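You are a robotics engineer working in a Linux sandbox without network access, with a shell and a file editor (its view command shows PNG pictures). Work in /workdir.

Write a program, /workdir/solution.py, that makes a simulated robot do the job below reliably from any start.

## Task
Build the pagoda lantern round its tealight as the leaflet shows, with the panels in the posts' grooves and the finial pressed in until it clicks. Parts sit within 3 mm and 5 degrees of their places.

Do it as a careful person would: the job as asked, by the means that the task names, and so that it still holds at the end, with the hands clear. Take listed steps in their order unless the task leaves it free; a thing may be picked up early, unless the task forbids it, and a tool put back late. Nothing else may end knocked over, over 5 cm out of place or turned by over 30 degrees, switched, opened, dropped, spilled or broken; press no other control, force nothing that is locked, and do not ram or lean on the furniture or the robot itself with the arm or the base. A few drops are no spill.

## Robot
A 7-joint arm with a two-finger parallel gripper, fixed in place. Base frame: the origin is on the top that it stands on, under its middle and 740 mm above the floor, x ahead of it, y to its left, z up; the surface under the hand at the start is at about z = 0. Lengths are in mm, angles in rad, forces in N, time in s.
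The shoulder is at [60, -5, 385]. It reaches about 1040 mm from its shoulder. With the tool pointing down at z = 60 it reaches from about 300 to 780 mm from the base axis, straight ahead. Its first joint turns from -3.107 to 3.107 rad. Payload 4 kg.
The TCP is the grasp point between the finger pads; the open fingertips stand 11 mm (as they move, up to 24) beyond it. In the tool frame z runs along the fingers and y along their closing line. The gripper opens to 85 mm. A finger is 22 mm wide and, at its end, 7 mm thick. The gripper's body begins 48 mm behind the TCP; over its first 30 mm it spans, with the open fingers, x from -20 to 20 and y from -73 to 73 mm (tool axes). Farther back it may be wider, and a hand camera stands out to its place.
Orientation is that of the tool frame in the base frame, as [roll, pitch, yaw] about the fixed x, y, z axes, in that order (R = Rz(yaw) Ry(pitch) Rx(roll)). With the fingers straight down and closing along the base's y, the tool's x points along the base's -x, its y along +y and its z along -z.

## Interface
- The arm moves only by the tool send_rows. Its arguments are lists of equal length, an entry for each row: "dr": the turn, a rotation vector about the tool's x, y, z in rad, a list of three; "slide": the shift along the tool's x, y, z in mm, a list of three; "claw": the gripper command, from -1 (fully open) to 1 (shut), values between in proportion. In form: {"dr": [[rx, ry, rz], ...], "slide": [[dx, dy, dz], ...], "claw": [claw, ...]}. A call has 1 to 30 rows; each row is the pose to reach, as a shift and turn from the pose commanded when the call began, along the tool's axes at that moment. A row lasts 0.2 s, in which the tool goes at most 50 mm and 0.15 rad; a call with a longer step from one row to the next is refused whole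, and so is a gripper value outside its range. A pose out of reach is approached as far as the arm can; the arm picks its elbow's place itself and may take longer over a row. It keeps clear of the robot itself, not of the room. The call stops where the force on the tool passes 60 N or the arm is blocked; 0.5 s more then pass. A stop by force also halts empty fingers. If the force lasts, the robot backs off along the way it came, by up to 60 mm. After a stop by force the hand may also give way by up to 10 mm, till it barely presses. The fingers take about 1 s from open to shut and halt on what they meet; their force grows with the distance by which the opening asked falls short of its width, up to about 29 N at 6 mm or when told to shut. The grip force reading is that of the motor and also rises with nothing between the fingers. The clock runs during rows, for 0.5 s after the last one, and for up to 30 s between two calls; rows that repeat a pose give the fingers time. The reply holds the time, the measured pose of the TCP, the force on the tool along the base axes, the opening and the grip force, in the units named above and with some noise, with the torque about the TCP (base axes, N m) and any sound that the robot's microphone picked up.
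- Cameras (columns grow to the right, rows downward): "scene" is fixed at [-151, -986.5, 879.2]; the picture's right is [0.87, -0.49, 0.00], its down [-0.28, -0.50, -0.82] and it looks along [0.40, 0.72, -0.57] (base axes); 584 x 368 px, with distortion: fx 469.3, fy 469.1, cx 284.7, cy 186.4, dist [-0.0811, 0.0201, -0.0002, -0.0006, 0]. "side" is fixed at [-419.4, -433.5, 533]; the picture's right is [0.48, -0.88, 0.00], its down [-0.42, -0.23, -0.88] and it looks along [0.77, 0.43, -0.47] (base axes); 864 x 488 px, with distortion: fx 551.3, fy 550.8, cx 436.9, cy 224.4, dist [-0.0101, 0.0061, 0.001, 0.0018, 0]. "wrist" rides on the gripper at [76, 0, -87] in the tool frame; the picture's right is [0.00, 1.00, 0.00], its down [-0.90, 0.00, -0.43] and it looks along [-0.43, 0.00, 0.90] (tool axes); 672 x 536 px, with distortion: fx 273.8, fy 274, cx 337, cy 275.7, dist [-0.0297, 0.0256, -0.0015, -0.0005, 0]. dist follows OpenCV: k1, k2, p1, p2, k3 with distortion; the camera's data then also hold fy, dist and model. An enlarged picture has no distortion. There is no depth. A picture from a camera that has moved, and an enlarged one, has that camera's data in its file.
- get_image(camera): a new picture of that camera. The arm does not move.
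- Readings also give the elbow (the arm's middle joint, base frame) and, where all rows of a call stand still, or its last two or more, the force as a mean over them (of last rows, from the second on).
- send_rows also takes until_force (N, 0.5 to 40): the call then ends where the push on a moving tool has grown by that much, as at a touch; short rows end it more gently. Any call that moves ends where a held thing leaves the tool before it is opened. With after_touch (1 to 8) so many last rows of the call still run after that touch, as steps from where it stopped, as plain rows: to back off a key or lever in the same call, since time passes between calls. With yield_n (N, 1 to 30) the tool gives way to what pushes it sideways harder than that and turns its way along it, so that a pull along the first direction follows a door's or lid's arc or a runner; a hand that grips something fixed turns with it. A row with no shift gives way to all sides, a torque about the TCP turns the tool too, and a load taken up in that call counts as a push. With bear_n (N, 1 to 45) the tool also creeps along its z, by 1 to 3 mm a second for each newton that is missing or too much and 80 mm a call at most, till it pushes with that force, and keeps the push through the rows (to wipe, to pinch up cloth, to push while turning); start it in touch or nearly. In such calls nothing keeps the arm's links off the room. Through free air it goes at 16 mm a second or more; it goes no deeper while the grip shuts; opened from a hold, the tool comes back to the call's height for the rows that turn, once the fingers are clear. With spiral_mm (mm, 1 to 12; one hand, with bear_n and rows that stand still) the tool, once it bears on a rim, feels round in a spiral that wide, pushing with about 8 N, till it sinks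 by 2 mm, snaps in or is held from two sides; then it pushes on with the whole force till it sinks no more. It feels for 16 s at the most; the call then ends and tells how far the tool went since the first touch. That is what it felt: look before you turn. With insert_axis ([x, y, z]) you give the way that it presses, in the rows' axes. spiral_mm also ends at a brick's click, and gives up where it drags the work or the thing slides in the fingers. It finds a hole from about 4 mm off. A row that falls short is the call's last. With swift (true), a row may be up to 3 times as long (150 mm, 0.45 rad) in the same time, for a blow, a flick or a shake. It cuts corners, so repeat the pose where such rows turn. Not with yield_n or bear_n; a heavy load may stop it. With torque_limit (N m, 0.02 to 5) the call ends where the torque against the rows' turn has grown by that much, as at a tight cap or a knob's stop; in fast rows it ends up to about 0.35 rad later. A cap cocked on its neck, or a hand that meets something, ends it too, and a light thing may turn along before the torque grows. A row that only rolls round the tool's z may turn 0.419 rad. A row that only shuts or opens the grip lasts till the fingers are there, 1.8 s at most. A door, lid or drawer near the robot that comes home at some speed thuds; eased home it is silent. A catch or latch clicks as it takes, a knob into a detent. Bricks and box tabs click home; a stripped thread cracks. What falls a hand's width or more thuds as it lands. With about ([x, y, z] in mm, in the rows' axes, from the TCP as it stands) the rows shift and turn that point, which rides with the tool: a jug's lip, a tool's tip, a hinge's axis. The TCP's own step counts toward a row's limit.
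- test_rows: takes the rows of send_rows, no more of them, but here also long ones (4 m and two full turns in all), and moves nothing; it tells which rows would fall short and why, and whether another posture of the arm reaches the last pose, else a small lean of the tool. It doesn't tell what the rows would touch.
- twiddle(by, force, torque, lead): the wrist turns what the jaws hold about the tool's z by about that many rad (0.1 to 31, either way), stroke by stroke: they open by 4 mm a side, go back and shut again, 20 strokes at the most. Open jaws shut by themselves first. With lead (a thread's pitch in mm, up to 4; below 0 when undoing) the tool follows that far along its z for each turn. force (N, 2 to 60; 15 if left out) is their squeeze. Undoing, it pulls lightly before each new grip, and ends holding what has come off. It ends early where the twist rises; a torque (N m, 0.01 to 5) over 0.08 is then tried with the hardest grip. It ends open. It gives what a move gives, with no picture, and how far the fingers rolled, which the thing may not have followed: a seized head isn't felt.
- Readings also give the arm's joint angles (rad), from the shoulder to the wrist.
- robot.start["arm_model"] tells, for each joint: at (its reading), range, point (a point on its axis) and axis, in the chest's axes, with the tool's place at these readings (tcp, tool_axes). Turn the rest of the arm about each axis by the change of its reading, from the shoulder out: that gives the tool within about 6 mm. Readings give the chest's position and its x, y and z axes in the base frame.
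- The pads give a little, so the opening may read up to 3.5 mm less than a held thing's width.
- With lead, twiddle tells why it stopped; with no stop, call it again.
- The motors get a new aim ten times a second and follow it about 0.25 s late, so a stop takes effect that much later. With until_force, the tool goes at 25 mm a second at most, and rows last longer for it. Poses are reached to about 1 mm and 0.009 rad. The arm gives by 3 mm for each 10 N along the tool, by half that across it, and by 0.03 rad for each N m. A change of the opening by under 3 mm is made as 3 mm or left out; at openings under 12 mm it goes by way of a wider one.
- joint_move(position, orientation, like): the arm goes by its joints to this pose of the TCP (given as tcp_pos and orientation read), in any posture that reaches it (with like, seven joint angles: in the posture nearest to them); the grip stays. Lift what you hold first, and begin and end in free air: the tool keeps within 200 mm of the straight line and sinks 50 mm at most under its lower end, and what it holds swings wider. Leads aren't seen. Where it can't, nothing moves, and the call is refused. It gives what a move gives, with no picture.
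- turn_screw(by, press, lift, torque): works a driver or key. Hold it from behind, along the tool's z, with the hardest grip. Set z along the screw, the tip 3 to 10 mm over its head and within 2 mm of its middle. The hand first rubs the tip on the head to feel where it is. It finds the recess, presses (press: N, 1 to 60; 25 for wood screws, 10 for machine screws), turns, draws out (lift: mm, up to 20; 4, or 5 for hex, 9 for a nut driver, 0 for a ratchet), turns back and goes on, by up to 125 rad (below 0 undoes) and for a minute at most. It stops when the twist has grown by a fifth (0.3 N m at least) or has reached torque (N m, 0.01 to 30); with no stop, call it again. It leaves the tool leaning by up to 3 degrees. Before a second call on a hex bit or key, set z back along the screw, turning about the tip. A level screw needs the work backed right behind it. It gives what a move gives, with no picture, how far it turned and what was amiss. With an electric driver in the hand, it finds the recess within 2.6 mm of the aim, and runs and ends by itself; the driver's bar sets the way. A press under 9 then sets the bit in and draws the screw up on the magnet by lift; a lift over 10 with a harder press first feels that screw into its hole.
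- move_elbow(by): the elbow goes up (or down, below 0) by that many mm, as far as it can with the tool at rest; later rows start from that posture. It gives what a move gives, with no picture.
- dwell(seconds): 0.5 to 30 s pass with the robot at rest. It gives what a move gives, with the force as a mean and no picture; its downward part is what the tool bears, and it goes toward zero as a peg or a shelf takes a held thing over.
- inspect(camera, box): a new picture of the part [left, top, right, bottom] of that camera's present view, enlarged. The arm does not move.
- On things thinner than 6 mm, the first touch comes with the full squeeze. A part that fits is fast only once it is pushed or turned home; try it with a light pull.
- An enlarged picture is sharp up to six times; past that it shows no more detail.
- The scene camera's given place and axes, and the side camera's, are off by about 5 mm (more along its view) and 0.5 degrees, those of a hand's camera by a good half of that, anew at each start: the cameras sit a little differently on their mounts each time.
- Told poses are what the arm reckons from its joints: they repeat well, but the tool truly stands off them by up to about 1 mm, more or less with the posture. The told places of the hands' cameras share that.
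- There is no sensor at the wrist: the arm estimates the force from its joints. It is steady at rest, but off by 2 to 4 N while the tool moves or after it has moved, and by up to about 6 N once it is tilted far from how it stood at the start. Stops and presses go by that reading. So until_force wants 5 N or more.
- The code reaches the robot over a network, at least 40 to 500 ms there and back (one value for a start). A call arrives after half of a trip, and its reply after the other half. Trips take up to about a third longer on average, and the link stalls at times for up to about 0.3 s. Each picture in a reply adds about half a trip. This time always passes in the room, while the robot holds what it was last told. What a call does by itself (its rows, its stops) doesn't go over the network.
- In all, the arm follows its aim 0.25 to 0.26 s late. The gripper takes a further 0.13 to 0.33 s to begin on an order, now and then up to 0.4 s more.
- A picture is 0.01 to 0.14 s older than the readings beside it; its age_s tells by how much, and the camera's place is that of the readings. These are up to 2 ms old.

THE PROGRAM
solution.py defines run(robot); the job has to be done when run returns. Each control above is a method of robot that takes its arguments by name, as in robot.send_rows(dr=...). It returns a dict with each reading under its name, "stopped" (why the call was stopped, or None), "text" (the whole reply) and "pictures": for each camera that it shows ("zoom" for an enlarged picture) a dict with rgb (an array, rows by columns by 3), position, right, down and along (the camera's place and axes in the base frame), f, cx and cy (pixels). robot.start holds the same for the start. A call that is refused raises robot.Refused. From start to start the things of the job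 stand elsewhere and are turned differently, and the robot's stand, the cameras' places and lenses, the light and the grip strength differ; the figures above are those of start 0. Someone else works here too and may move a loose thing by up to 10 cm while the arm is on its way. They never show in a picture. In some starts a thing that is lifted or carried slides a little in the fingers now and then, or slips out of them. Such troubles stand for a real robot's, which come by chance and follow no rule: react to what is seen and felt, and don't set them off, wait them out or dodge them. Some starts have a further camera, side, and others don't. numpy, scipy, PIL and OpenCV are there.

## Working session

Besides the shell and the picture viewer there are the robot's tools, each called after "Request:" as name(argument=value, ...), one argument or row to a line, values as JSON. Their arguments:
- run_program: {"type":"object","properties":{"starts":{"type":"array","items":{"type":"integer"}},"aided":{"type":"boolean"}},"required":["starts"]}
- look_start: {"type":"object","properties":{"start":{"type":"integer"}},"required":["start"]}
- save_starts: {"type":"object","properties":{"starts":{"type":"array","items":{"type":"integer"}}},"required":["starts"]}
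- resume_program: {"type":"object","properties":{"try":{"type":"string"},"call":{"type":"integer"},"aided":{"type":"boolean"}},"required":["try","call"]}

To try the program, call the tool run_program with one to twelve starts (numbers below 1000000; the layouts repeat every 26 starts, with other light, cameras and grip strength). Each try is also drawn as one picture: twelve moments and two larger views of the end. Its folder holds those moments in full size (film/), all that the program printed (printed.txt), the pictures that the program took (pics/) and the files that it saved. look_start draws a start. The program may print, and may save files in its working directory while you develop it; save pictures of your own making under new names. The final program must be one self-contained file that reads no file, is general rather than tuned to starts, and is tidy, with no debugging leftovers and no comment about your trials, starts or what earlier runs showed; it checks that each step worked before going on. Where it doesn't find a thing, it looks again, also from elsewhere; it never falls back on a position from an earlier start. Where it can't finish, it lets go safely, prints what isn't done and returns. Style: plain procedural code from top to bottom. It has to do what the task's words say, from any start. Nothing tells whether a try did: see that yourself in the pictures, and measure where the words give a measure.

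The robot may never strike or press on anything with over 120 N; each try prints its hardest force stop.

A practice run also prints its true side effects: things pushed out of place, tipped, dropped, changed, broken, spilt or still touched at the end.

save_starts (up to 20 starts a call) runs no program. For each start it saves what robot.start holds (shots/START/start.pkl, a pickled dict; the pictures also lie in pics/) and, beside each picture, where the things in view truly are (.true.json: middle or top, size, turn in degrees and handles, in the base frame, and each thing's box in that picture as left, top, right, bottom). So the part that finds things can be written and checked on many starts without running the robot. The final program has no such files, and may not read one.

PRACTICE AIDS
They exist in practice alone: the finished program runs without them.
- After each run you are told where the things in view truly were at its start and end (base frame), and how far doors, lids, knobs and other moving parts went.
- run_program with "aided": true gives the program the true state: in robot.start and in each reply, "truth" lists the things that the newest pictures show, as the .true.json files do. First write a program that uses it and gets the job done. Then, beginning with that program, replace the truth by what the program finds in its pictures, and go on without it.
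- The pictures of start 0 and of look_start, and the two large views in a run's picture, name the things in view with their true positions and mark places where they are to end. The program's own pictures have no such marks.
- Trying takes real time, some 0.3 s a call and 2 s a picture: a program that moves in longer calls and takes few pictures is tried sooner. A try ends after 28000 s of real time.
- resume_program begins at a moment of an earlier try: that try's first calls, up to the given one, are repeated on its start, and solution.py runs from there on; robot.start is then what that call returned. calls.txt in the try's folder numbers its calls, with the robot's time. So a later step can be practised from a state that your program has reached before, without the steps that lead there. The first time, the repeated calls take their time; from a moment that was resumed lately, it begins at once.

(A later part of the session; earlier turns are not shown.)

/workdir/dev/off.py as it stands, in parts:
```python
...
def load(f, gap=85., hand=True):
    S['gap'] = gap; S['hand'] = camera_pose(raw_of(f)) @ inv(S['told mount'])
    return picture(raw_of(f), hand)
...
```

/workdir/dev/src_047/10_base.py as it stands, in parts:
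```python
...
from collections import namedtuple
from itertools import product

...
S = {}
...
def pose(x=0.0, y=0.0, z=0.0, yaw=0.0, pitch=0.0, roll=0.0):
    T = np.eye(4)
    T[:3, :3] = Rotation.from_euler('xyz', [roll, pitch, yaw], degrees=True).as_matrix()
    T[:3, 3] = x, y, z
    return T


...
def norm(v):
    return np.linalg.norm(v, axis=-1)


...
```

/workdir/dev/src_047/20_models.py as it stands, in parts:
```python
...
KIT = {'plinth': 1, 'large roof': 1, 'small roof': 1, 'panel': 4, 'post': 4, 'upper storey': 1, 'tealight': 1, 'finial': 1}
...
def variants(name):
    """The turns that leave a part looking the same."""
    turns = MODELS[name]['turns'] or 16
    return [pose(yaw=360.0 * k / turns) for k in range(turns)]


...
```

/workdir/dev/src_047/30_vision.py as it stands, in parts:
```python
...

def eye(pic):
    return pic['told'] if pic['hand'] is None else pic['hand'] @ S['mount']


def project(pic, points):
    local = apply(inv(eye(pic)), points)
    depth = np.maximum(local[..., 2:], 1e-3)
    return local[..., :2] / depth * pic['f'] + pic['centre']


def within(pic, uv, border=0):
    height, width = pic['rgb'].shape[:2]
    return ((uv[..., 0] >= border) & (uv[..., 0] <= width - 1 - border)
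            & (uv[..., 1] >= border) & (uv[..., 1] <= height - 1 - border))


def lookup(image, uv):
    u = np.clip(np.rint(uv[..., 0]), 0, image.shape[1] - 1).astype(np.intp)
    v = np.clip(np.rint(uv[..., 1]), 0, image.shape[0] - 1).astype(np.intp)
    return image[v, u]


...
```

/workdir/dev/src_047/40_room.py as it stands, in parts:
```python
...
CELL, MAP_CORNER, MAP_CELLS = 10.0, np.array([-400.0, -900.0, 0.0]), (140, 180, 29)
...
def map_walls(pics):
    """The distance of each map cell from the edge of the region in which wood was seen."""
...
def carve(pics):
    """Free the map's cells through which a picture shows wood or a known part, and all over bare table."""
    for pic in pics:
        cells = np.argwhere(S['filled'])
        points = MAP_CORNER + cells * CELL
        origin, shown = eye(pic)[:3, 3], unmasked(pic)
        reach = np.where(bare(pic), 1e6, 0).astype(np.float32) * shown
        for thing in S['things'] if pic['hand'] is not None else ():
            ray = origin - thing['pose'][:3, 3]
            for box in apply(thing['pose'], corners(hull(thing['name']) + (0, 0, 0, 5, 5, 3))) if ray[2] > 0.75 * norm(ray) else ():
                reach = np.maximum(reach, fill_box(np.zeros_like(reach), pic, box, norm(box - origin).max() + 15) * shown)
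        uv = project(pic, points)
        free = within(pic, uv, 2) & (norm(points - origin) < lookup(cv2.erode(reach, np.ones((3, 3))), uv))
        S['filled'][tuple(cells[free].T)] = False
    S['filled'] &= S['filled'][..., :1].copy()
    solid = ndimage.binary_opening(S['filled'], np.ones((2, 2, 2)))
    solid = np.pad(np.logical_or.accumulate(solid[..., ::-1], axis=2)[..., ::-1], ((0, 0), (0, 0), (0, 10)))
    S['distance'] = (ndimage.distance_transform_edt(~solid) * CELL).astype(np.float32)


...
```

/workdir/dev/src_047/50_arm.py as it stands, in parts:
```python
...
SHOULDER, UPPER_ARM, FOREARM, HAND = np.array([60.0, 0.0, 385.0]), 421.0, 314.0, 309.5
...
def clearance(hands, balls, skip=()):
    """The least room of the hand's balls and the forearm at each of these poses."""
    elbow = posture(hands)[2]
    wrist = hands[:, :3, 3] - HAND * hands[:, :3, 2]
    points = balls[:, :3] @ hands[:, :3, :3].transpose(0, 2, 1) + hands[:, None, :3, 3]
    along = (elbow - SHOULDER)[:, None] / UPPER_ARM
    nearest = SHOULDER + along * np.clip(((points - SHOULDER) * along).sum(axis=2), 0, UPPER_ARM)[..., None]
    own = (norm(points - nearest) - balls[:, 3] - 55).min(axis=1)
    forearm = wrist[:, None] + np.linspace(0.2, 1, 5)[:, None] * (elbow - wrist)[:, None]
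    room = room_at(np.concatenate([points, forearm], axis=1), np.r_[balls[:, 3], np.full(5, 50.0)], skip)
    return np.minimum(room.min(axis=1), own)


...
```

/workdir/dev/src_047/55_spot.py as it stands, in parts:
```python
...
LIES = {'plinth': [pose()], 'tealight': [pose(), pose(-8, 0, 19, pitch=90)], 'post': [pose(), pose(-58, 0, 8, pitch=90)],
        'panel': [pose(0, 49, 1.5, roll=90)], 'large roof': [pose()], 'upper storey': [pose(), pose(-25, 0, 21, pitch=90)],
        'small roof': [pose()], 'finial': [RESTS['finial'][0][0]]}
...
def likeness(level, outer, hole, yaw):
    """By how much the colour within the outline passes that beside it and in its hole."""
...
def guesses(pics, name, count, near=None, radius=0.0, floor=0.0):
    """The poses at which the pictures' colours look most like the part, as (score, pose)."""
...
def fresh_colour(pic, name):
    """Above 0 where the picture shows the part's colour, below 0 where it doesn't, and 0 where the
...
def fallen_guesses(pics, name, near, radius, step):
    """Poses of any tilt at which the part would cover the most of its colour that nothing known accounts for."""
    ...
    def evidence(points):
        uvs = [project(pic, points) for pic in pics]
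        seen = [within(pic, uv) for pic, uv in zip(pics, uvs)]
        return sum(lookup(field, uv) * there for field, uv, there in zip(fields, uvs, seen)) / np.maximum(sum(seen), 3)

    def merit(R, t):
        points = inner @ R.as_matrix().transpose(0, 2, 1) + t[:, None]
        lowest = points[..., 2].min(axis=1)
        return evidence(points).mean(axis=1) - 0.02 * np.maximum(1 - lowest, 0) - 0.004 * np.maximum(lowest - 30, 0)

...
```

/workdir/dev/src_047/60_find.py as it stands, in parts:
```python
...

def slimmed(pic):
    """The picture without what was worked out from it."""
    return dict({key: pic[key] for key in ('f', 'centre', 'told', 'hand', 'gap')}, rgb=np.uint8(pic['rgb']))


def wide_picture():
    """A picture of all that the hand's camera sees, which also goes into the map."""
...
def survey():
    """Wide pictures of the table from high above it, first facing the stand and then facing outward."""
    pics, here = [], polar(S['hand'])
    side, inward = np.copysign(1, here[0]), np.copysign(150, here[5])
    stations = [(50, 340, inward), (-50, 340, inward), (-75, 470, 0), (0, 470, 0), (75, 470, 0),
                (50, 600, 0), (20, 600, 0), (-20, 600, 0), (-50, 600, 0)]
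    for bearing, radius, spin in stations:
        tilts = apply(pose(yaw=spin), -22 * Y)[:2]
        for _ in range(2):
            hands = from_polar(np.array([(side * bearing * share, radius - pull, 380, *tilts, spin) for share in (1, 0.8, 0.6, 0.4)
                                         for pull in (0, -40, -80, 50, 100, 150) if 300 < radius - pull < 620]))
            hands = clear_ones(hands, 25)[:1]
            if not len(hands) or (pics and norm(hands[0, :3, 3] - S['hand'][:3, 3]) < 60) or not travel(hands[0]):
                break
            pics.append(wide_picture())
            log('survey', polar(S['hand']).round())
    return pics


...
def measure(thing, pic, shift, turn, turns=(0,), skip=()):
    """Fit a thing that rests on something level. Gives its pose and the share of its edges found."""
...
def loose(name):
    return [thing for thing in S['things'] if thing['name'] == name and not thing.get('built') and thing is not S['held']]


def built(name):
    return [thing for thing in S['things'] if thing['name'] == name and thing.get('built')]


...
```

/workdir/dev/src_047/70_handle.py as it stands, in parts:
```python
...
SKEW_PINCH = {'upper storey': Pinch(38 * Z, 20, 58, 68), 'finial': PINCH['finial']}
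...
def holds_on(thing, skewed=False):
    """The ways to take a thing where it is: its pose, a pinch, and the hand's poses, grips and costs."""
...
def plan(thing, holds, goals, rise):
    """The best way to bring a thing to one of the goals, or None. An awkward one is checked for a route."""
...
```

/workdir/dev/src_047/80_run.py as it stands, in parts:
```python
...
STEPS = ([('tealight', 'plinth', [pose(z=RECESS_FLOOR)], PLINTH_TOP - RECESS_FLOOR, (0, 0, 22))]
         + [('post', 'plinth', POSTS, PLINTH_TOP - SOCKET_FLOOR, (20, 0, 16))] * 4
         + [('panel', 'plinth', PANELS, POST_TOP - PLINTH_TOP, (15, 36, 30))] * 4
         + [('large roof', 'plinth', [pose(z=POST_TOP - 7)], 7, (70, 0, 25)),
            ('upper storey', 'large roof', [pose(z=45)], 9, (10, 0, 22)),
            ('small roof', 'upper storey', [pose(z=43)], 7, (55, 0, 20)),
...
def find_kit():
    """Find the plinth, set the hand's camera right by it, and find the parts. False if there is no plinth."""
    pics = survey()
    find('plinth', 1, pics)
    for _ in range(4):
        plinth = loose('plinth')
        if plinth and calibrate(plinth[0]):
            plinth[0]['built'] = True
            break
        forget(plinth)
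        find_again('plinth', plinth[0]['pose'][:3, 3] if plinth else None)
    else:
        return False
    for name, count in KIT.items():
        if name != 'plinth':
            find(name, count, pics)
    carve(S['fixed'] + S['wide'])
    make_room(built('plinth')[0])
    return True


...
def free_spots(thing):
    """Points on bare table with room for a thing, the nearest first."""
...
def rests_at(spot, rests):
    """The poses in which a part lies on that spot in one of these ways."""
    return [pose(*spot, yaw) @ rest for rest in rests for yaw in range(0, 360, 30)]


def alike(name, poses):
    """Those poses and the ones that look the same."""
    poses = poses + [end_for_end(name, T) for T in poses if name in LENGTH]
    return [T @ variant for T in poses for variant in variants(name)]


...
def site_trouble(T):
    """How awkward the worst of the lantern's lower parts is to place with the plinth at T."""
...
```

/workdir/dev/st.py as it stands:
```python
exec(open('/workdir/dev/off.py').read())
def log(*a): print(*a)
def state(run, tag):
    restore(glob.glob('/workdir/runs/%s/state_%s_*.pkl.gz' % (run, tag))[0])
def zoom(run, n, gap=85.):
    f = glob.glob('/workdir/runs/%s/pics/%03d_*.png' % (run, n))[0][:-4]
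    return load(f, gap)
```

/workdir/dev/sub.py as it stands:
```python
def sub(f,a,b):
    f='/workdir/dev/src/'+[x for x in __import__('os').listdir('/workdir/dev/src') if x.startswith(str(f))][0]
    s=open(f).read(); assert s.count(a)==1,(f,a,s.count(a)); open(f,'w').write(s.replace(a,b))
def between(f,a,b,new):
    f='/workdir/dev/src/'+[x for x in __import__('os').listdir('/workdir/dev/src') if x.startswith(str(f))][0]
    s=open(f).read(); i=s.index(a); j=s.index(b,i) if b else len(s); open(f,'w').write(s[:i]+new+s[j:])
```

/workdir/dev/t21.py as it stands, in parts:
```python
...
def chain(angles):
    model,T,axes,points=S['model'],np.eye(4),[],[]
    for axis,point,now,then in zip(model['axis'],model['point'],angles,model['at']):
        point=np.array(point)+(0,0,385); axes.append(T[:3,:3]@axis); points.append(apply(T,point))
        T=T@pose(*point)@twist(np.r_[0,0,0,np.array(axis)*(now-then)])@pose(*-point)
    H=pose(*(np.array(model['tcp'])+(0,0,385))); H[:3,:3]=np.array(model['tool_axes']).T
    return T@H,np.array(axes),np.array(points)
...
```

```bash
cd /workdir; cat dev/src/55_spot.py; cat dev/src/89_log.py | head -95; cat dev/t30.py | head -50
```

```text
# ---------------------------------------------------------------- finding parts in wide pictures
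# How a part may rest: its pose, how far a turn changes its looks, and a level slice through it
# as its colour, its height, the half sizes of its outline and those of a hole in it.

RESTS = {
    'plinth': [(pose(), 90, 'pale', 24, (68, 68), (15, 15))],
    'tealight': [(pose(), 0, 'pale', 15, (17, 17), (0, 0))],
    'post': [(pose(z=RACK_FLOOR), 0, 'navy', 105, (8, 8), (0, 0))],
    'panel': [(pose(z=RACK_FLOOR), 180, 'pale', 102, (39, 3), (0, 0))],
    'large roof': [(pose(), 90, 'blue', 14, (76, 76), (22, 22))],
    'upper storey': [(pose(), 90, 'pale', 48, (21, 21), (0, 0))],
    'small roof': [(pose(), 90, 'blue', 12, (50, 50), (10, 10))],
    'finial': [(pose(-20.6, 0, 16.3, pitch=105), 180, 'gold', 10, (17, 8), (0, 0))],
    'holder': [(pose(), 0, 'pit', 18, (3, 3), (0, 0))]}
SLICE = 2.5
# The poses in which a part rests on bare table.
LIES = {'plinth': [pose()], 'tealight': [pose(), pose(-8, 0, 19, pitch=90)], 'post': [pose(), pose(-58, 0, 8, pitch=90)],
        'panel': [pose(0, 49, 1.5, roll=90)], 'large roof': [pose()], 'upper storey': [pose(), pose(-25, 0, 21, pitch=90)],
        'small roof': [pose()], 'finial': [RESTS['finial'][0][0]]}


def level_slice(pics, paint, z):
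    """How much each place at that height shows the colour, as a mean over the pictures."""
    size = int(MAP_CELLS[1] * CELL / SLICE), int(MAP_CELLS[0] * CELL / SLICE)
    total, count = np.zeros(size[::-1], np.float32), np.zeros(size[::-1], np.float32)
    plane = np.array([[0, SLICE, MAP_CORNER[0]], [SLICE, 0, MAP_CORNER[1]], [0, 0, z], [0, 0, 1]])
    for pic in pics:
        lens = np.array([[pic['f'], 0, pic['centre'][0]], [0, pic['f'], pic['centre'][1]], [0, 0, 1]])
        to_pixels = lens @ (inv(eye(pic)) @ plane)[:3]
        ahead = np.add.outer(to_pixels[2, 1] * np.arange(size[1]), to_pixels[2, 0] * np.arange(size[0])) + to_pixels[2, 2] > 0
        mask = unmasked(pic)
        both = cv2.warpPerspective(np.dstack([colour(pic, paint) * mask, mask]), to_pixels, size,
                                   flags=cv2.INTER_LINEAR | cv2.WARP_INVERSE_MAP)
        total += both[..., 0] * ahead
        count += both[..., 1] * ahead
    return np.where(count > 0.5, total / np.maximum(count, 0.5), 0.2).astype(np.float32)


def likeness(level, outer, hole, yaw):
    """By how much the colour within the outline passes that beside it and in its hole."""
    reach = int((norm(np.array(outer)) + 16) / SLICE)
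    steps = np.arange(-reach, reach + 1) * SLICE
    local = np.stack(np.meshgrid(steps, steps, indexing='ij'), axis=-1) @ pose(yaw=yaw)[:2, :2]
    beyond = np.abs(local) - outer
    in_hole = (np.abs(local) < hole).all(axis=2)
    zones = [(beyond <= 0).all(axis=2) & ~in_hole] + [in_hole] * (hole[0] > 0)
    zones += [(beyond[..., 1 - i] <= 3) & (beyond[..., i] > 3) & (beyond[..., i] < 13) & (s * local[..., i] > 0)
              for i in (0, 1) for s in (1, -1)]
    means = np.array([cv2.filter2D(level, -1, (zone / zone.sum()).astype(np.float32)) for zone in zones])
    return means[0] - 0.6 * means[1:].max(axis=0) - 0.4 * means[1:].mean(axis=0)


def guesses(pics, name, count, near=None, radius=0.0, floor=0.0):
    """The poses at which the pictures' colours look most like the part, as (score, pose)."""
    ground = grid_points(SLICE)
    distance = norm(ground - SHOULDER * (1, 1, 0))
    allowed = (distance < 880) & (ground[..., 0] - SHOULDER[0] > -0.5 * distance) & (np.kron(S['walls'], np.ones((4, 4))) > 0)
    allowed &= (np.abs(ground[..., :2] - PLATE[:2]) > PLATE[3:5] - 10).any(axis=2)
    if near is not None:
        allowed &= norm(ground[..., :2] - near[:2]) < radius
    for other in S['things']:
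        if other is not S['held']:
            close = allowed & (norm(ground - other['pose'][:3, 3] * (1, 1, 0)) < 130)
            allowed[close] = box_distance(ground[close], other['pose'], hull(other['name']) + (0, 0, 0, 0, 0, 300)) > 4
    found = []
    for rest, period, paint, z, outer, hole in RESTS[name]:
        level = level_slice(pics, paint, floor + z)
        yaws = np.arange(0, max(period, 1), 7.5)
        scores = np.array([likeness(level, outer, hole, yaw) for yaw in yaws])
        best = np.where(allowed, scores.max(axis=0), 0)
        for _ in range(count):
            i, j = np.unravel_index(best.argmax(), best.shape)
            if best[i, j] > 0.12:
                found.append((float(best[i, j]), pose(*ground[i, j, :2], floor, yaws[scores[:, i, j].argmax()]) @ rest))
            best[norm(ground - ground[i, j]) < max(max(outer), 22)] = 0
    return sorted(found, key=lambda guess: -guess[0])[:count]


def fresh_colour(pic, name):
    """Above 0 where the picture shows the part's colour, below 0 where it doesn't, and 0 where the
    view is barred or something known has that colour."""
    paint, shown = MODELS[name]['colour'], unmasked(pic)
    known = np.zeros_like(shown)
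    uv = project(pic, MAP_CORNER + np.argwhere(S['distance'] == 0) * CELL)
    known[tuple(np.rint(uv[within(pic, uv)]).astype(int).T[::-1])] = 1
    known = cv2.dilate(known, np.ones((17, 17)))
    for thing in S['things']:
        if thing['name'] != 'holder' and (paint in ('pale', MODELS[thing['name']]['colour']) or 'roof' in thing['name']):
            for box in apply(thing['pose'], corners(hull(thing['name']) + (0, 0, 0, 2, 2, 2))):
                fill_box(known, pic, box, 1)
    value = colour(pic, paint) - 0.45
    return np.where(value > 0, value * (1 - known), 1.5 * value) * shown


def fallen_guesses(pics, name, near, radius, step):
    """Poses of any tilt at which the part would cover the most of its colour that nothing known accounts for."""
    rng, fields = np.random.default_rng(0), [fresh_colour(pic, name) for pic in pics]

    def evidence(points):
        uvs = [project(pic, points) for pic in pics]
        seen = [within(pic, uv) for pic, uv in zip(pics, uvs)]
        return sum(lookup(field, uv) * there for field, uv, there in zip(fields, uvs, seen)) / np.maximum(sum(seen), 3)

    def merit(R, t):
        points = inner @ R.as_matrix().transpose(0, 2, 1) + t[:, None]
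        lowest = points[..., 2].min(axis=1)
        return evidence(points).mean(axis=1) - 0.02 * np.maximum(1 - lowest, 0) - 0.004 * np.maximum(lowest - 30, 0)

    ground = grid_points(step).reshape(-1, 3)
    ground = ground[(norm(ground[:, :2] - near[:2]) < radius) & (ndimage.map_coordinates(S['walls'], ((ground - MAP_CORNER) / CELL).T[:2], order=0) > 0)]
    seeds = np.vstack([ground + z * Z for z in np.arange(step / 2, 130, step)])
    weights = np.maximum(evidence(seeds) - 0.12, 0) ** 2
    if not weights.any():
        return []
    inner = box_edges(hull(name) - (0, 0, 0, 2.5, 2.5, 2.5) * (hull(name) > 3), 9)
    inner = inner[rng.permutation(len(inner))[:48]]
    centre, count = inner.mean(axis=0), 24000
    inner -= centre
    level = Rotation.from_matrix([rest[:3, :3] for rest in LIES[name]])[rng.integers(len(LIES[name]), size=count // 2)]
    R = Rotation.concatenate([Rotation.from_rotvec(rng.uniform(0, 2 * np.pi, (count // 2, 1)) * Z) * level,
                              Rotation.from_quat(rng.normal(size=(count // 2, 4)))])
    t = rng.choice(seeds, count, p=weights / weights.sum()) - R.apply(inner[rng.integers(len(inner), size=count)])
    kept = np.argsort(-merit(R, t))[:200]
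    R, t = R[kept], t[kept]
    for scale in (10, 8, 6, 4, 3, 2, 1.5):
        change = rng.normal(size=(200, 40, 6)) * scale * (np.arange(40) / 40)[:, None]
        R = Rotation.from_rotvec(change[..., 3:].reshape(-1, 3) / norm(inner).max()) * R[np.repeat(np.arange(200), 40)]
        t = (t[:, None] + change[..., :3]).reshape(-1, 3)
        merits = merit(R, t).reshape(200, 40)
        kept = np.arange(200) * 40 + merits.argmax(axis=1)
        R, t, merits = R[kept], t[kept], merits.max(axis=1)
    found = []
    for k in np.argsort(-merits):
        T = twist(np.r_[t[k], R[k].as_rotvec()]) @ pose(*-centre)
        points = apply(T, inner + centre)
        if merits[k] > 0.05 and all(norm(points[:, None] - other).min(axis=1).max() > 3 * step for _, other in found):
            found.append((T, points))
    return [T for T, _ in found[:8]]


def desc(T):
    return np.r_[T[:3, 3], Rotation.from_matrix(T[:3, :3]).as_euler('xyz', degrees=True)].round(2)


def log(*a):
    import time
    np.set_printoptions(suppress=True, linewidth=200, precision=2)
    print('[%d %.0f %.0f]' % (getattr(S.get('robot'), 'calls', 0), S.get('reply', {}).get('clock', 0), time.process_time()),
          *[round(float(v), 2) if isinstance(v, (float, np.floating)) else v for v in a], file=open('log.txt', 'a'), flush=True)


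KNOWN = ('stopped', 'text', 'clock', 'tcp_pos', 'orientation', 'wrist_force', 'ft_torque', 'finger_gap', 'grasp_force', 'joint angles', 'elbow',
         "joints allow a turn about the tool's z of", 'chest position', 'chest axes', 'truth', 'pictures', 'taken', 'mean force', 'stops so far',
         'hardest press of base, trunk or arm so far')


def true_of(thing):
    key = thing['name'].split()[-1] if 'roof' not in thing['name'] else thing['name']
    found = [t for t in S.get('truth') or [] if key in t['name']]
    if not found:
        return None
    t = min(found, key=lambda t: norm(np.array(t['centre']) - middle(thing)))
    return t['centre'], t['yaw'], t['tilt'], t['foot_top_z']


class Counted:
    def __init__(self, robot, calls=0):
        self.robot, self.calls, self.start, self.Refused = robot, calls, robot.start, robot.Refused

    def __getattr__(self, name):
        def call(**k):
            r = getattr(self.robot, name)(**k)
            self.calls += 1
            if 'joint angles' in r:
                print(self.calls, name, np.round(r['tcp_pos']), np.round(r['joint angles'], 2), r['finger_gap'], r['grasp_force'], file=open('joints.txt', 'a'))
            if r.get('truth'):
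                S['truth'] = r['truth']
            extra = {key: v for key, v in r.items() if key not in KNOWN and not key.startswith('stopped in') and 'times; it' not in key}
            if (r.get('stopped') and 'as much as was asked' not in r['stopped']) or (extra and name != 'move_elbow'):
                log('REPLY', name, r.get('stopped'), extra)
            return r
        return call


def checkpoint(tag):
    import pickle
    slim = lambda p: {k: (v.astype(np.uint8) if k == 'rgb' else v) for k, v in p.items() if k in ('rgb', 'f', 'centre', 'told', 'hand', 'gap', 'wood')}
    state = {k: v for k, v in S.items() if k not in ('robot', 'distance', 'wide', 'fixed', 'lens', 'filled', 'reply', 'pinch')}
    state.update(filled=np.packbits(S['filled']), lens=slim(S['lens']), calls=S['robot'].calls, reply={k: v for k, v in S['reply'].items() if k != 'pictures'})
    import gzip
    pickle.dump(state, gzip.open('state_%s_%d.pkl.gz' % (tag, S['robot'].calls), 'wb', 1))


def restore(path):
    import pickle, gzip
    S.clear()
    S.update(pickle.load(gzip.open(path, 'rb')))
    S['filled'] = np.unpackbits(S['filled'])[:np.prod(MAP_CELLS)].reshape(MAP_CELLS).astype(bool)
    S['lens']['rgb'] = S['lens']['rgb'].astype(np.float32)
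    S['wide'], S['fixed'] = [], []
    S.setdefault('clicked', False)
    S.setdefault('margin', MARGIN)
    carve([])


plain_fit = fit


def fit(pics, name, T, prior, spread, others=(), coarse=True):
    import pickle, sys
    found = plain_fit(pics, name, T, prior, spread, others, coarse)
    if 'robot' in S:
        frames = [sys._getframe(k).f_code.co_name for k in (1, 2, 3, 4)]
        record = dict(pic={k: pics[0][k] for k in ('f', 'centre', 'told', 'hand', 'gap')}, args=(name, T, prior, spread, others, coarse), found=found[:2],
                      frames=frames, mount=S['mount'], wood=S['wood'], calls=S['robot'].calls, true=true_of(dict(name=name, pose=found[0])))
        pickle.dump(record, open('fits.pkl', 'ab'))
    return found


def report():
    import resource
    log('END rss', resource.getrusage(resource.RUSAGE_SELF).ru_maxrss // 1000)


def keep_scene(name, pics, point):
    if 'robot' in S:
        S['scene'] = (name, [slimmed(p) for p in pics], point, S.get('truth'))
        checkpoint('scene')
        del S['scene']
exec(open('/workdir/dev/t23.py').read().split("for run,n in")[0])
import sys
def fallen(run,n):
    name,pics,point=scene(run,n)
    f='/tmp/th_%s_%s.pkl'%(run,n)
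    if not glob.glob(f): pickle.dump(find_fallen(name,pics,point),open(f,'wb'))
    th=pickle.load(open(f,'rb')); S['things'].append(th); carve(pics)
    return name,pics,th
def whynot(th,pinches,top=4):
    name=th['name']
    for T in [th['pose']]+([end_for_end(name,th['pose'])] if name in LENGTH else []):
        for pinch in pinches:
            hands,grips,cost=grasps(name,T,pinch); balls=hand_balls(pinch.opening)
            stages=[hands,backed(hands,25),backed(hands,50),pose(z=8)@hands]
            reach=np.min([slack(s) for s in stages],axis=0)
            fing=np.min([clearance(s,balls[:FINGER_BALLS],(th,)) for s in stages],axis=0)
            body=np.min([clearance(s,balls[FINGER_BALLS:],(th,)) for s in stages],axis=0)
            D=S['distance']; S['distance']=D*0+200
            body2=np.min([clearance(s,balls[FINGER_BALLS:],(th,)) for s in stages],axis=0); S['distance']=D
            for i in np.argsort(-np.minimum(np.minimum(reach,body),np.minimum(fing+2,10)))[:top]:
                print(pinch.point[2],polar(hands[i]).round(),'reach %.0f fingers %.1f body %.1f nomap %.1f'%(reach[i],fing[i],body[i],body2[i]))
if __name__=='__main__' and len(sys.argv)>1:
    name,pics,th=fallen(sys.argv[1],int(sys.argv[2])); print(desc(th['pose']),th['share'])
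    whynot(th,[PINCH[name]]+FALLEN_PINCH.get(name,[]),1)
    from PIL import Image
    Image.fromarray(hmap(5)).save('out/a.png')
```

```bash
cd /workdir; cat > dev/mem.py <<'E'
exec(open('/workdir/dev/st.py').read())
import tracemalloc, pickle
def log(*a): pass
def keep_scene(*a): pass
def true_of(t): return None
def checkpoint(t): pass
exec(open('/workdir/dev/src/89_log.py').read().split('def restore')[1].split('plain_fit')[0].join(['def restore','']))
run='047_start99'; state(run,1)
OUT={}
def peak(label,f):
    tracemalloc.reset_peak(); b=tracemalloc.get_traced_memory()[0]; t=time.time(); r=f(); c,p=tracemalloc.get_traced_memory()
    print('%-22s peak +%4.0f kept %+4.0f total %4.0f  %.1fs'%(label,(p-b)/1e6,(c-b)/1e6,c/1e6,time.time()-t)); OUT[label]=r; return r
tracemalloc.start()
things=S['things']; S['things']=[]
old=S['filled'].copy(); S['filled'][:]=True
def surv():
    pics=[]
    for n in (6,11,18,21,24,26,29,31,35):
        p=zoom(run,n); S['wide'].append(slimmed(p)); map_walls([p]); carve([p]); pics.append(slimmed(p) if 'new' in sys.argv else p)
    return pics
pics=peak('survey',surv); OUT['survey']=S['distance'].copy()
for name in KIT: peak('guess '+name,lambda: guesses(pics,name,6))
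S['things']=things
peak('carve',lambda: carve(map(slimmed,S['wide']) if 'new' in sys.argv else S['wide'])); OUT['carve']=S['distance'].copy()
S['filled']=old; carve([])
peak('site',lambda: site_trouble(built('plinth')[0]['pose']))
P=built('plinth')[0]['pose']
for name,_,places,depth,view in (STEPS[0],STEPS[1],STEPS[5],STEPS[9],STEPS[10],STEPS[12]):
    z={'upper storey':117,'small roof':162,'finial':205}.get(name,0)
    goals=[P@pose(z=z)@l@v for l in places for v in variants(name)]; th=loose(name)[0]
    w=peak('plan '+name,lambda: plan(th,holds_on(th),goals,depth+view[2])); OUT['plan '+name]=w and (w.cost,w.pick)
    if name in SKEW_PINCH:
        h=peak('holds skew '+name,lambda: holds_on(th,True)); OUT['holds skew '+name]=[x[4] for x in h]
        on=alike(name,rests_at(np.array([400,0,0.]),LIES[name])[:8])
        w=peak('plan skew '+name,lambda: plan(th,h,on,30)); OUT['plan skew '+name]=w and (w.cost,w.pick)
z=zoom(run,76); th=loose('large roof')[0]
peak('fit',lambda: measure(th,z,4,9,(0,22)))
peak('spots',lambda: free_spots(th))
peak('fallen4',lambda: fallen_guesses(pics[3:7],'finial',loose('finial')[0]['pose'][:3,3],260,4.0))
S['things']=[t for t in S['things'] if t['name']!='post']
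peak('fallen9',lambda: fallen_guesses(pics,'post',SHOULDER,850,7.0))
pickle.dump(OUT,open('/tmp/mem_%s.pkl'%('new' if 'new' in sys.argv else 'old'),'wb'))
E
python3 dev/mem.py 2>&1 | head -50
```

```text
survey                 peak + 152 kept  +82 total   83  1.8s
guess plinth           peak +  75 kept  +13 total  100  1.5s
guess large roof       peak +  75 kept  +13 total  113  1.7s
guess small roof       peak +  62 kept   +0 total  113  1.6s
guess panel            peak +  92 kept   +0 total  113  2.4s
guess post             peak +  57 kept  +13 total  126  0.4s
guess upper storey     peak +  62 kept   +0 total  126  1.4s
guess tealight         peak +  44 kept   +0 total  126  0.3s
guess finial           peak + 105 kept  +13 total  139  2.5s
carve                  peak +  99 kept  +29 total  168  0.4s
site                   peak +   4 kept   +0 total  172  0.6s
plan tealight          peak +  29 kept   +0 total  172  1.9s
plan post              peak +   4 kept   +0 total  172  0.4s
plan panel             peak +   1 kept   +0 total  172  0.2s
plan large roof        peak +   2 kept   +0 total  172  0.3s
plan upper storey      peak +   3 kept   +0 total  172  0.3s
holds skew upper storey peak +  13 kept   +0 total  172  1.0s
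plan skew upper storey peak + 128 kept   +0 total  172  8.2s
plan finial            peak +   1 kept   +0 total  172  0.2s
holds skew finial      peak +   6 kept   +0 total  172  0.5s
plan skew finial       peak +  10 kept   +0 total  172  0.7s
fit                    peak +   1 kept   +0 total  176  0.0s
spots                  peak +   1 kept   +0 total  176  0.0s
fallen4                peak +  64 kept   +0 total  176  0.2s
fallen9                peak + 287 kept   +0 total  176  3.9s
```

```bash
cd /workdir; cat > /tmp/ed.py <<'E'
exec(open('/workdir/dev/sub.py').read())
# colours are not kept with the survey's pictures
sub('60','''def slimmed(pic):
    """The picture without what was worked out from it."""
    return dict({key: pic[key] for key in ('f', 'centre', 'told', 'hand', 'gap')}, rgb=np.uint8(pic['rgb']))


''','')
sub('30','''def eye(pic):''','''def slimmed(pic):
    """A copy of a hand's picture without what was worked out from it, which takes much memory."""
    return dict({key: pic[key] for key in ('f', 'centre', 'told', 'hand', 'gap')}, rgb=np.uint8(pic['rgb']))


def eye(pic):''')
sub('60','''            pics.append(wide_picture())
            log('survey\'''','''            pics.append(slimmed(wide_picture()))
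            log('survey\'''')
sub('55','''    for pic in pics:
        lens =''','''    for pic in map(slimmed, pics):
        lens =''')
sub('55','''[fresh_colour(pic, name) for pic in pics]''','''[fresh_colour(slimmed(pic), name) for pic in pics]''')
sub('80','''    carve(S['fixed'] + S['wide'])
''','''    carve(chain(S.pop('fixed'), map(slimmed, S['wide'])))
''')
sub('10','from itertools import product','from itertools import chain, product')
sub('55','''        yaws = np.arange(0, max(period, 1), 7.5)
        scores = np.array([likeness(level, outer, hole, yaw) for yaw in yaws])
        best = np.where(allowed, scores.max(axis=0), 0)
''','''        best, best_yaw = np.zeros_like(level), np.zeros_like(level)
        for yaw in np.arange(0, max(period, 1), 7.5):
            score = likeness(level, outer, hole, yaw)
            better = allowed & (score > best)
            best[better], best_yaw[better] = score[better], yaw
''')
sub('55','''yaws[scores[:, i, j].argmax()])''','''best_yaw[i, j])''')
sub('55','''        uvs = [project(pic, points) for pic in pics]
        seen = [within(pic, uv) for pic, uv in zip(pics, uvs)]
        return sum(lookup(field, uv) * there for field, uv, there in zip(fields, uvs, seen)) / np.maximum(sum(seen), 3)
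''','''        total, views = 0, 0
        for pic, field in zip(pics, fields):
            uv = project(pic, points)
            seen = within(pic, uv)
            total, views = total + lookup(field, uv) * seen, views + seen
        return total / np.maximum(views, 3)
''')
sub('55','''    weights = np.maximum(evidence(seeds) - 0.12, 0) ** 2
''','''    weights = np.maximum(np.concatenate([evidence(some) for some in np.array_split(seeds, 4)]) - 0.12, 0) ** 2
''')
sub('55','''    kept = np.argsort(-merit(R, t))[:200]
''','''    kept = np.argsort(-np.concatenate([merit(R[k:k + 6000], t[k:k + 6000]) for k in range(0, count, 6000)]))[:200]
''')
sub('40','''        cells = np.argwhere(S['filled'])
        points = MAP_CORNER + cells * CELL
        origin, shown''','''        origin, shown''')
sub('40','''        uv = project(pic, points)
        free = within(pic, uv, 2) & (norm(points - origin) < lookup(cv2.erode(reach, np.ones((3, 3))), uv))
        S['filled'][tuple(cells[free].T)] = False
''','''        reach = cv2.erode(reach, np.ones((3, 3)))
        for cells in np.array_split(np.argwhere(S['filled']), 6):
            points = MAP_CORNER + cells * CELL
            uv = project(pic, points)
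            free = within(pic, uv, 2) & (norm(points - origin) < lookup(reach, uv))
            S['filled'][tuple(cells[free].T)] = False
''')
sub('50','''    """The least room of the hand's balls and the forearm at each of these poses."""
''','''    """The least room of the hand's balls and the forearm at each of these poses."""
    if len(hands) > 1500:
        return np.concatenate([clearance(half, balls, skip) for half in np.array_split(hands, 2)])
''')
E
python3 /tmp/ed.py; grep -n "fixed" dev/src/[1-8]0*.py dev/src/55*.py; python3 dev/mem.py new 2>&1 | head -50; python3 - <<'E'
import pickle,numpy as np
a,b=[pickle.load(open('/tmp/mem_%s.pkl'%k,'rb')) for k in ('old','new')]
def same(x,y):
    if isinstance(x,(list,tuple)): return len(x)==len(y) and all(same(p,q) for p,q in zip(x,y))
    if x is None: return y is None
    return np.allclose(x,y,atol=1e-5)
print({k:same(a[k],b[k]) for k in a})
E
```

```text
dev/src/80_run.py:28:    S['fixed'] = [picture(shots[name], False) for name in shots if name != 'wrist']
dev/src/80_run.py:29:    for pic in S['fixed']:
dev/src/80_run.py:31:    map_walls(S['fixed'])
dev/src/80_run.py:32:    carve(S['fixed'])
dev/src/80_run.py:53:    carve(chain(S.pop('fixed'), map(slimmed, S['wide'])))
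survey                 peak +  91 kept  +24 total   24  1.8s
guess plinth           peak +  46 kept   +0 total   28  1.7s
guess large roof       peak +  46 kept   +0 total   28  1.8s
guess small roof       peak +  46 kept   +0 total   28  1.7s
guess panel            peak +  46 kept   +0 total   28  2.7s
guess post             peak +  46 kept   +0 total   28  0.4s
guess upper storey     peak +  46 kept   +0 total   28  1.6s
guess tealight         peak +  46 kept   +0 total   28  0.4s
guess finial           peak +  46 kept   +0 total   28  2.5s
carve                  peak +  64 kept   +0 total   28  0.5s
site                   peak +   4 kept   +0 total   32  0.6s
plan tealight          peak +  15 kept   +0 total   32  1.9s
plan post              peak +   4 kept   +0 total   32  0.4s
plan panel             peak +   1 kept   +0 total   32  0.2s
plan large roof        peak +   2 kept   +0 total   32  0.3s
plan upper storey      peak +   3 kept   +0 total   32  0.3s
holds skew upper storey peak +  13 kept   +0 total   32  1.0s
plan skew upper storey peak +  28 kept   +0 total   32  8.6s
plan finial            peak +   1 kept   +0 total   32  0.2s
holds skew finial      peak +   6 kept   +0 total   33  0.5s
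plan skew finial       peak +  10 kept   +0 total   32  0.8s
fit                    peak +   1 kept   +0 total   37  0.0s
spots                  peak +   1 kept   +0 total   37  0.0s
fallen4                peak +  29 kept   +0 total   37  0.2s
fallen9                peak +  82 kept   +0 total   37  4.1s
{'survey': True, 'guess plinth': True, 'guess large roof': True, 'guess small roof': True, 'guess panel': True, 'guess post': True, 'guess upper storey': True, 'guess tealight': True, 'guess finial': True, 'carve': True, 'site': True, 'plan tealight': True, 'plan post': True, 'plan panel': True, 'plan large roof': True, 'plan upper storey': True, 'holds skew upper storey': True, 'plan skew upper storey': True, 'plan finial': True, 'holds skew finial': True, 'plan skew finial': True, 'fit': True, 'spots': True, 'fallen4': True, 'fallen9': True}
```

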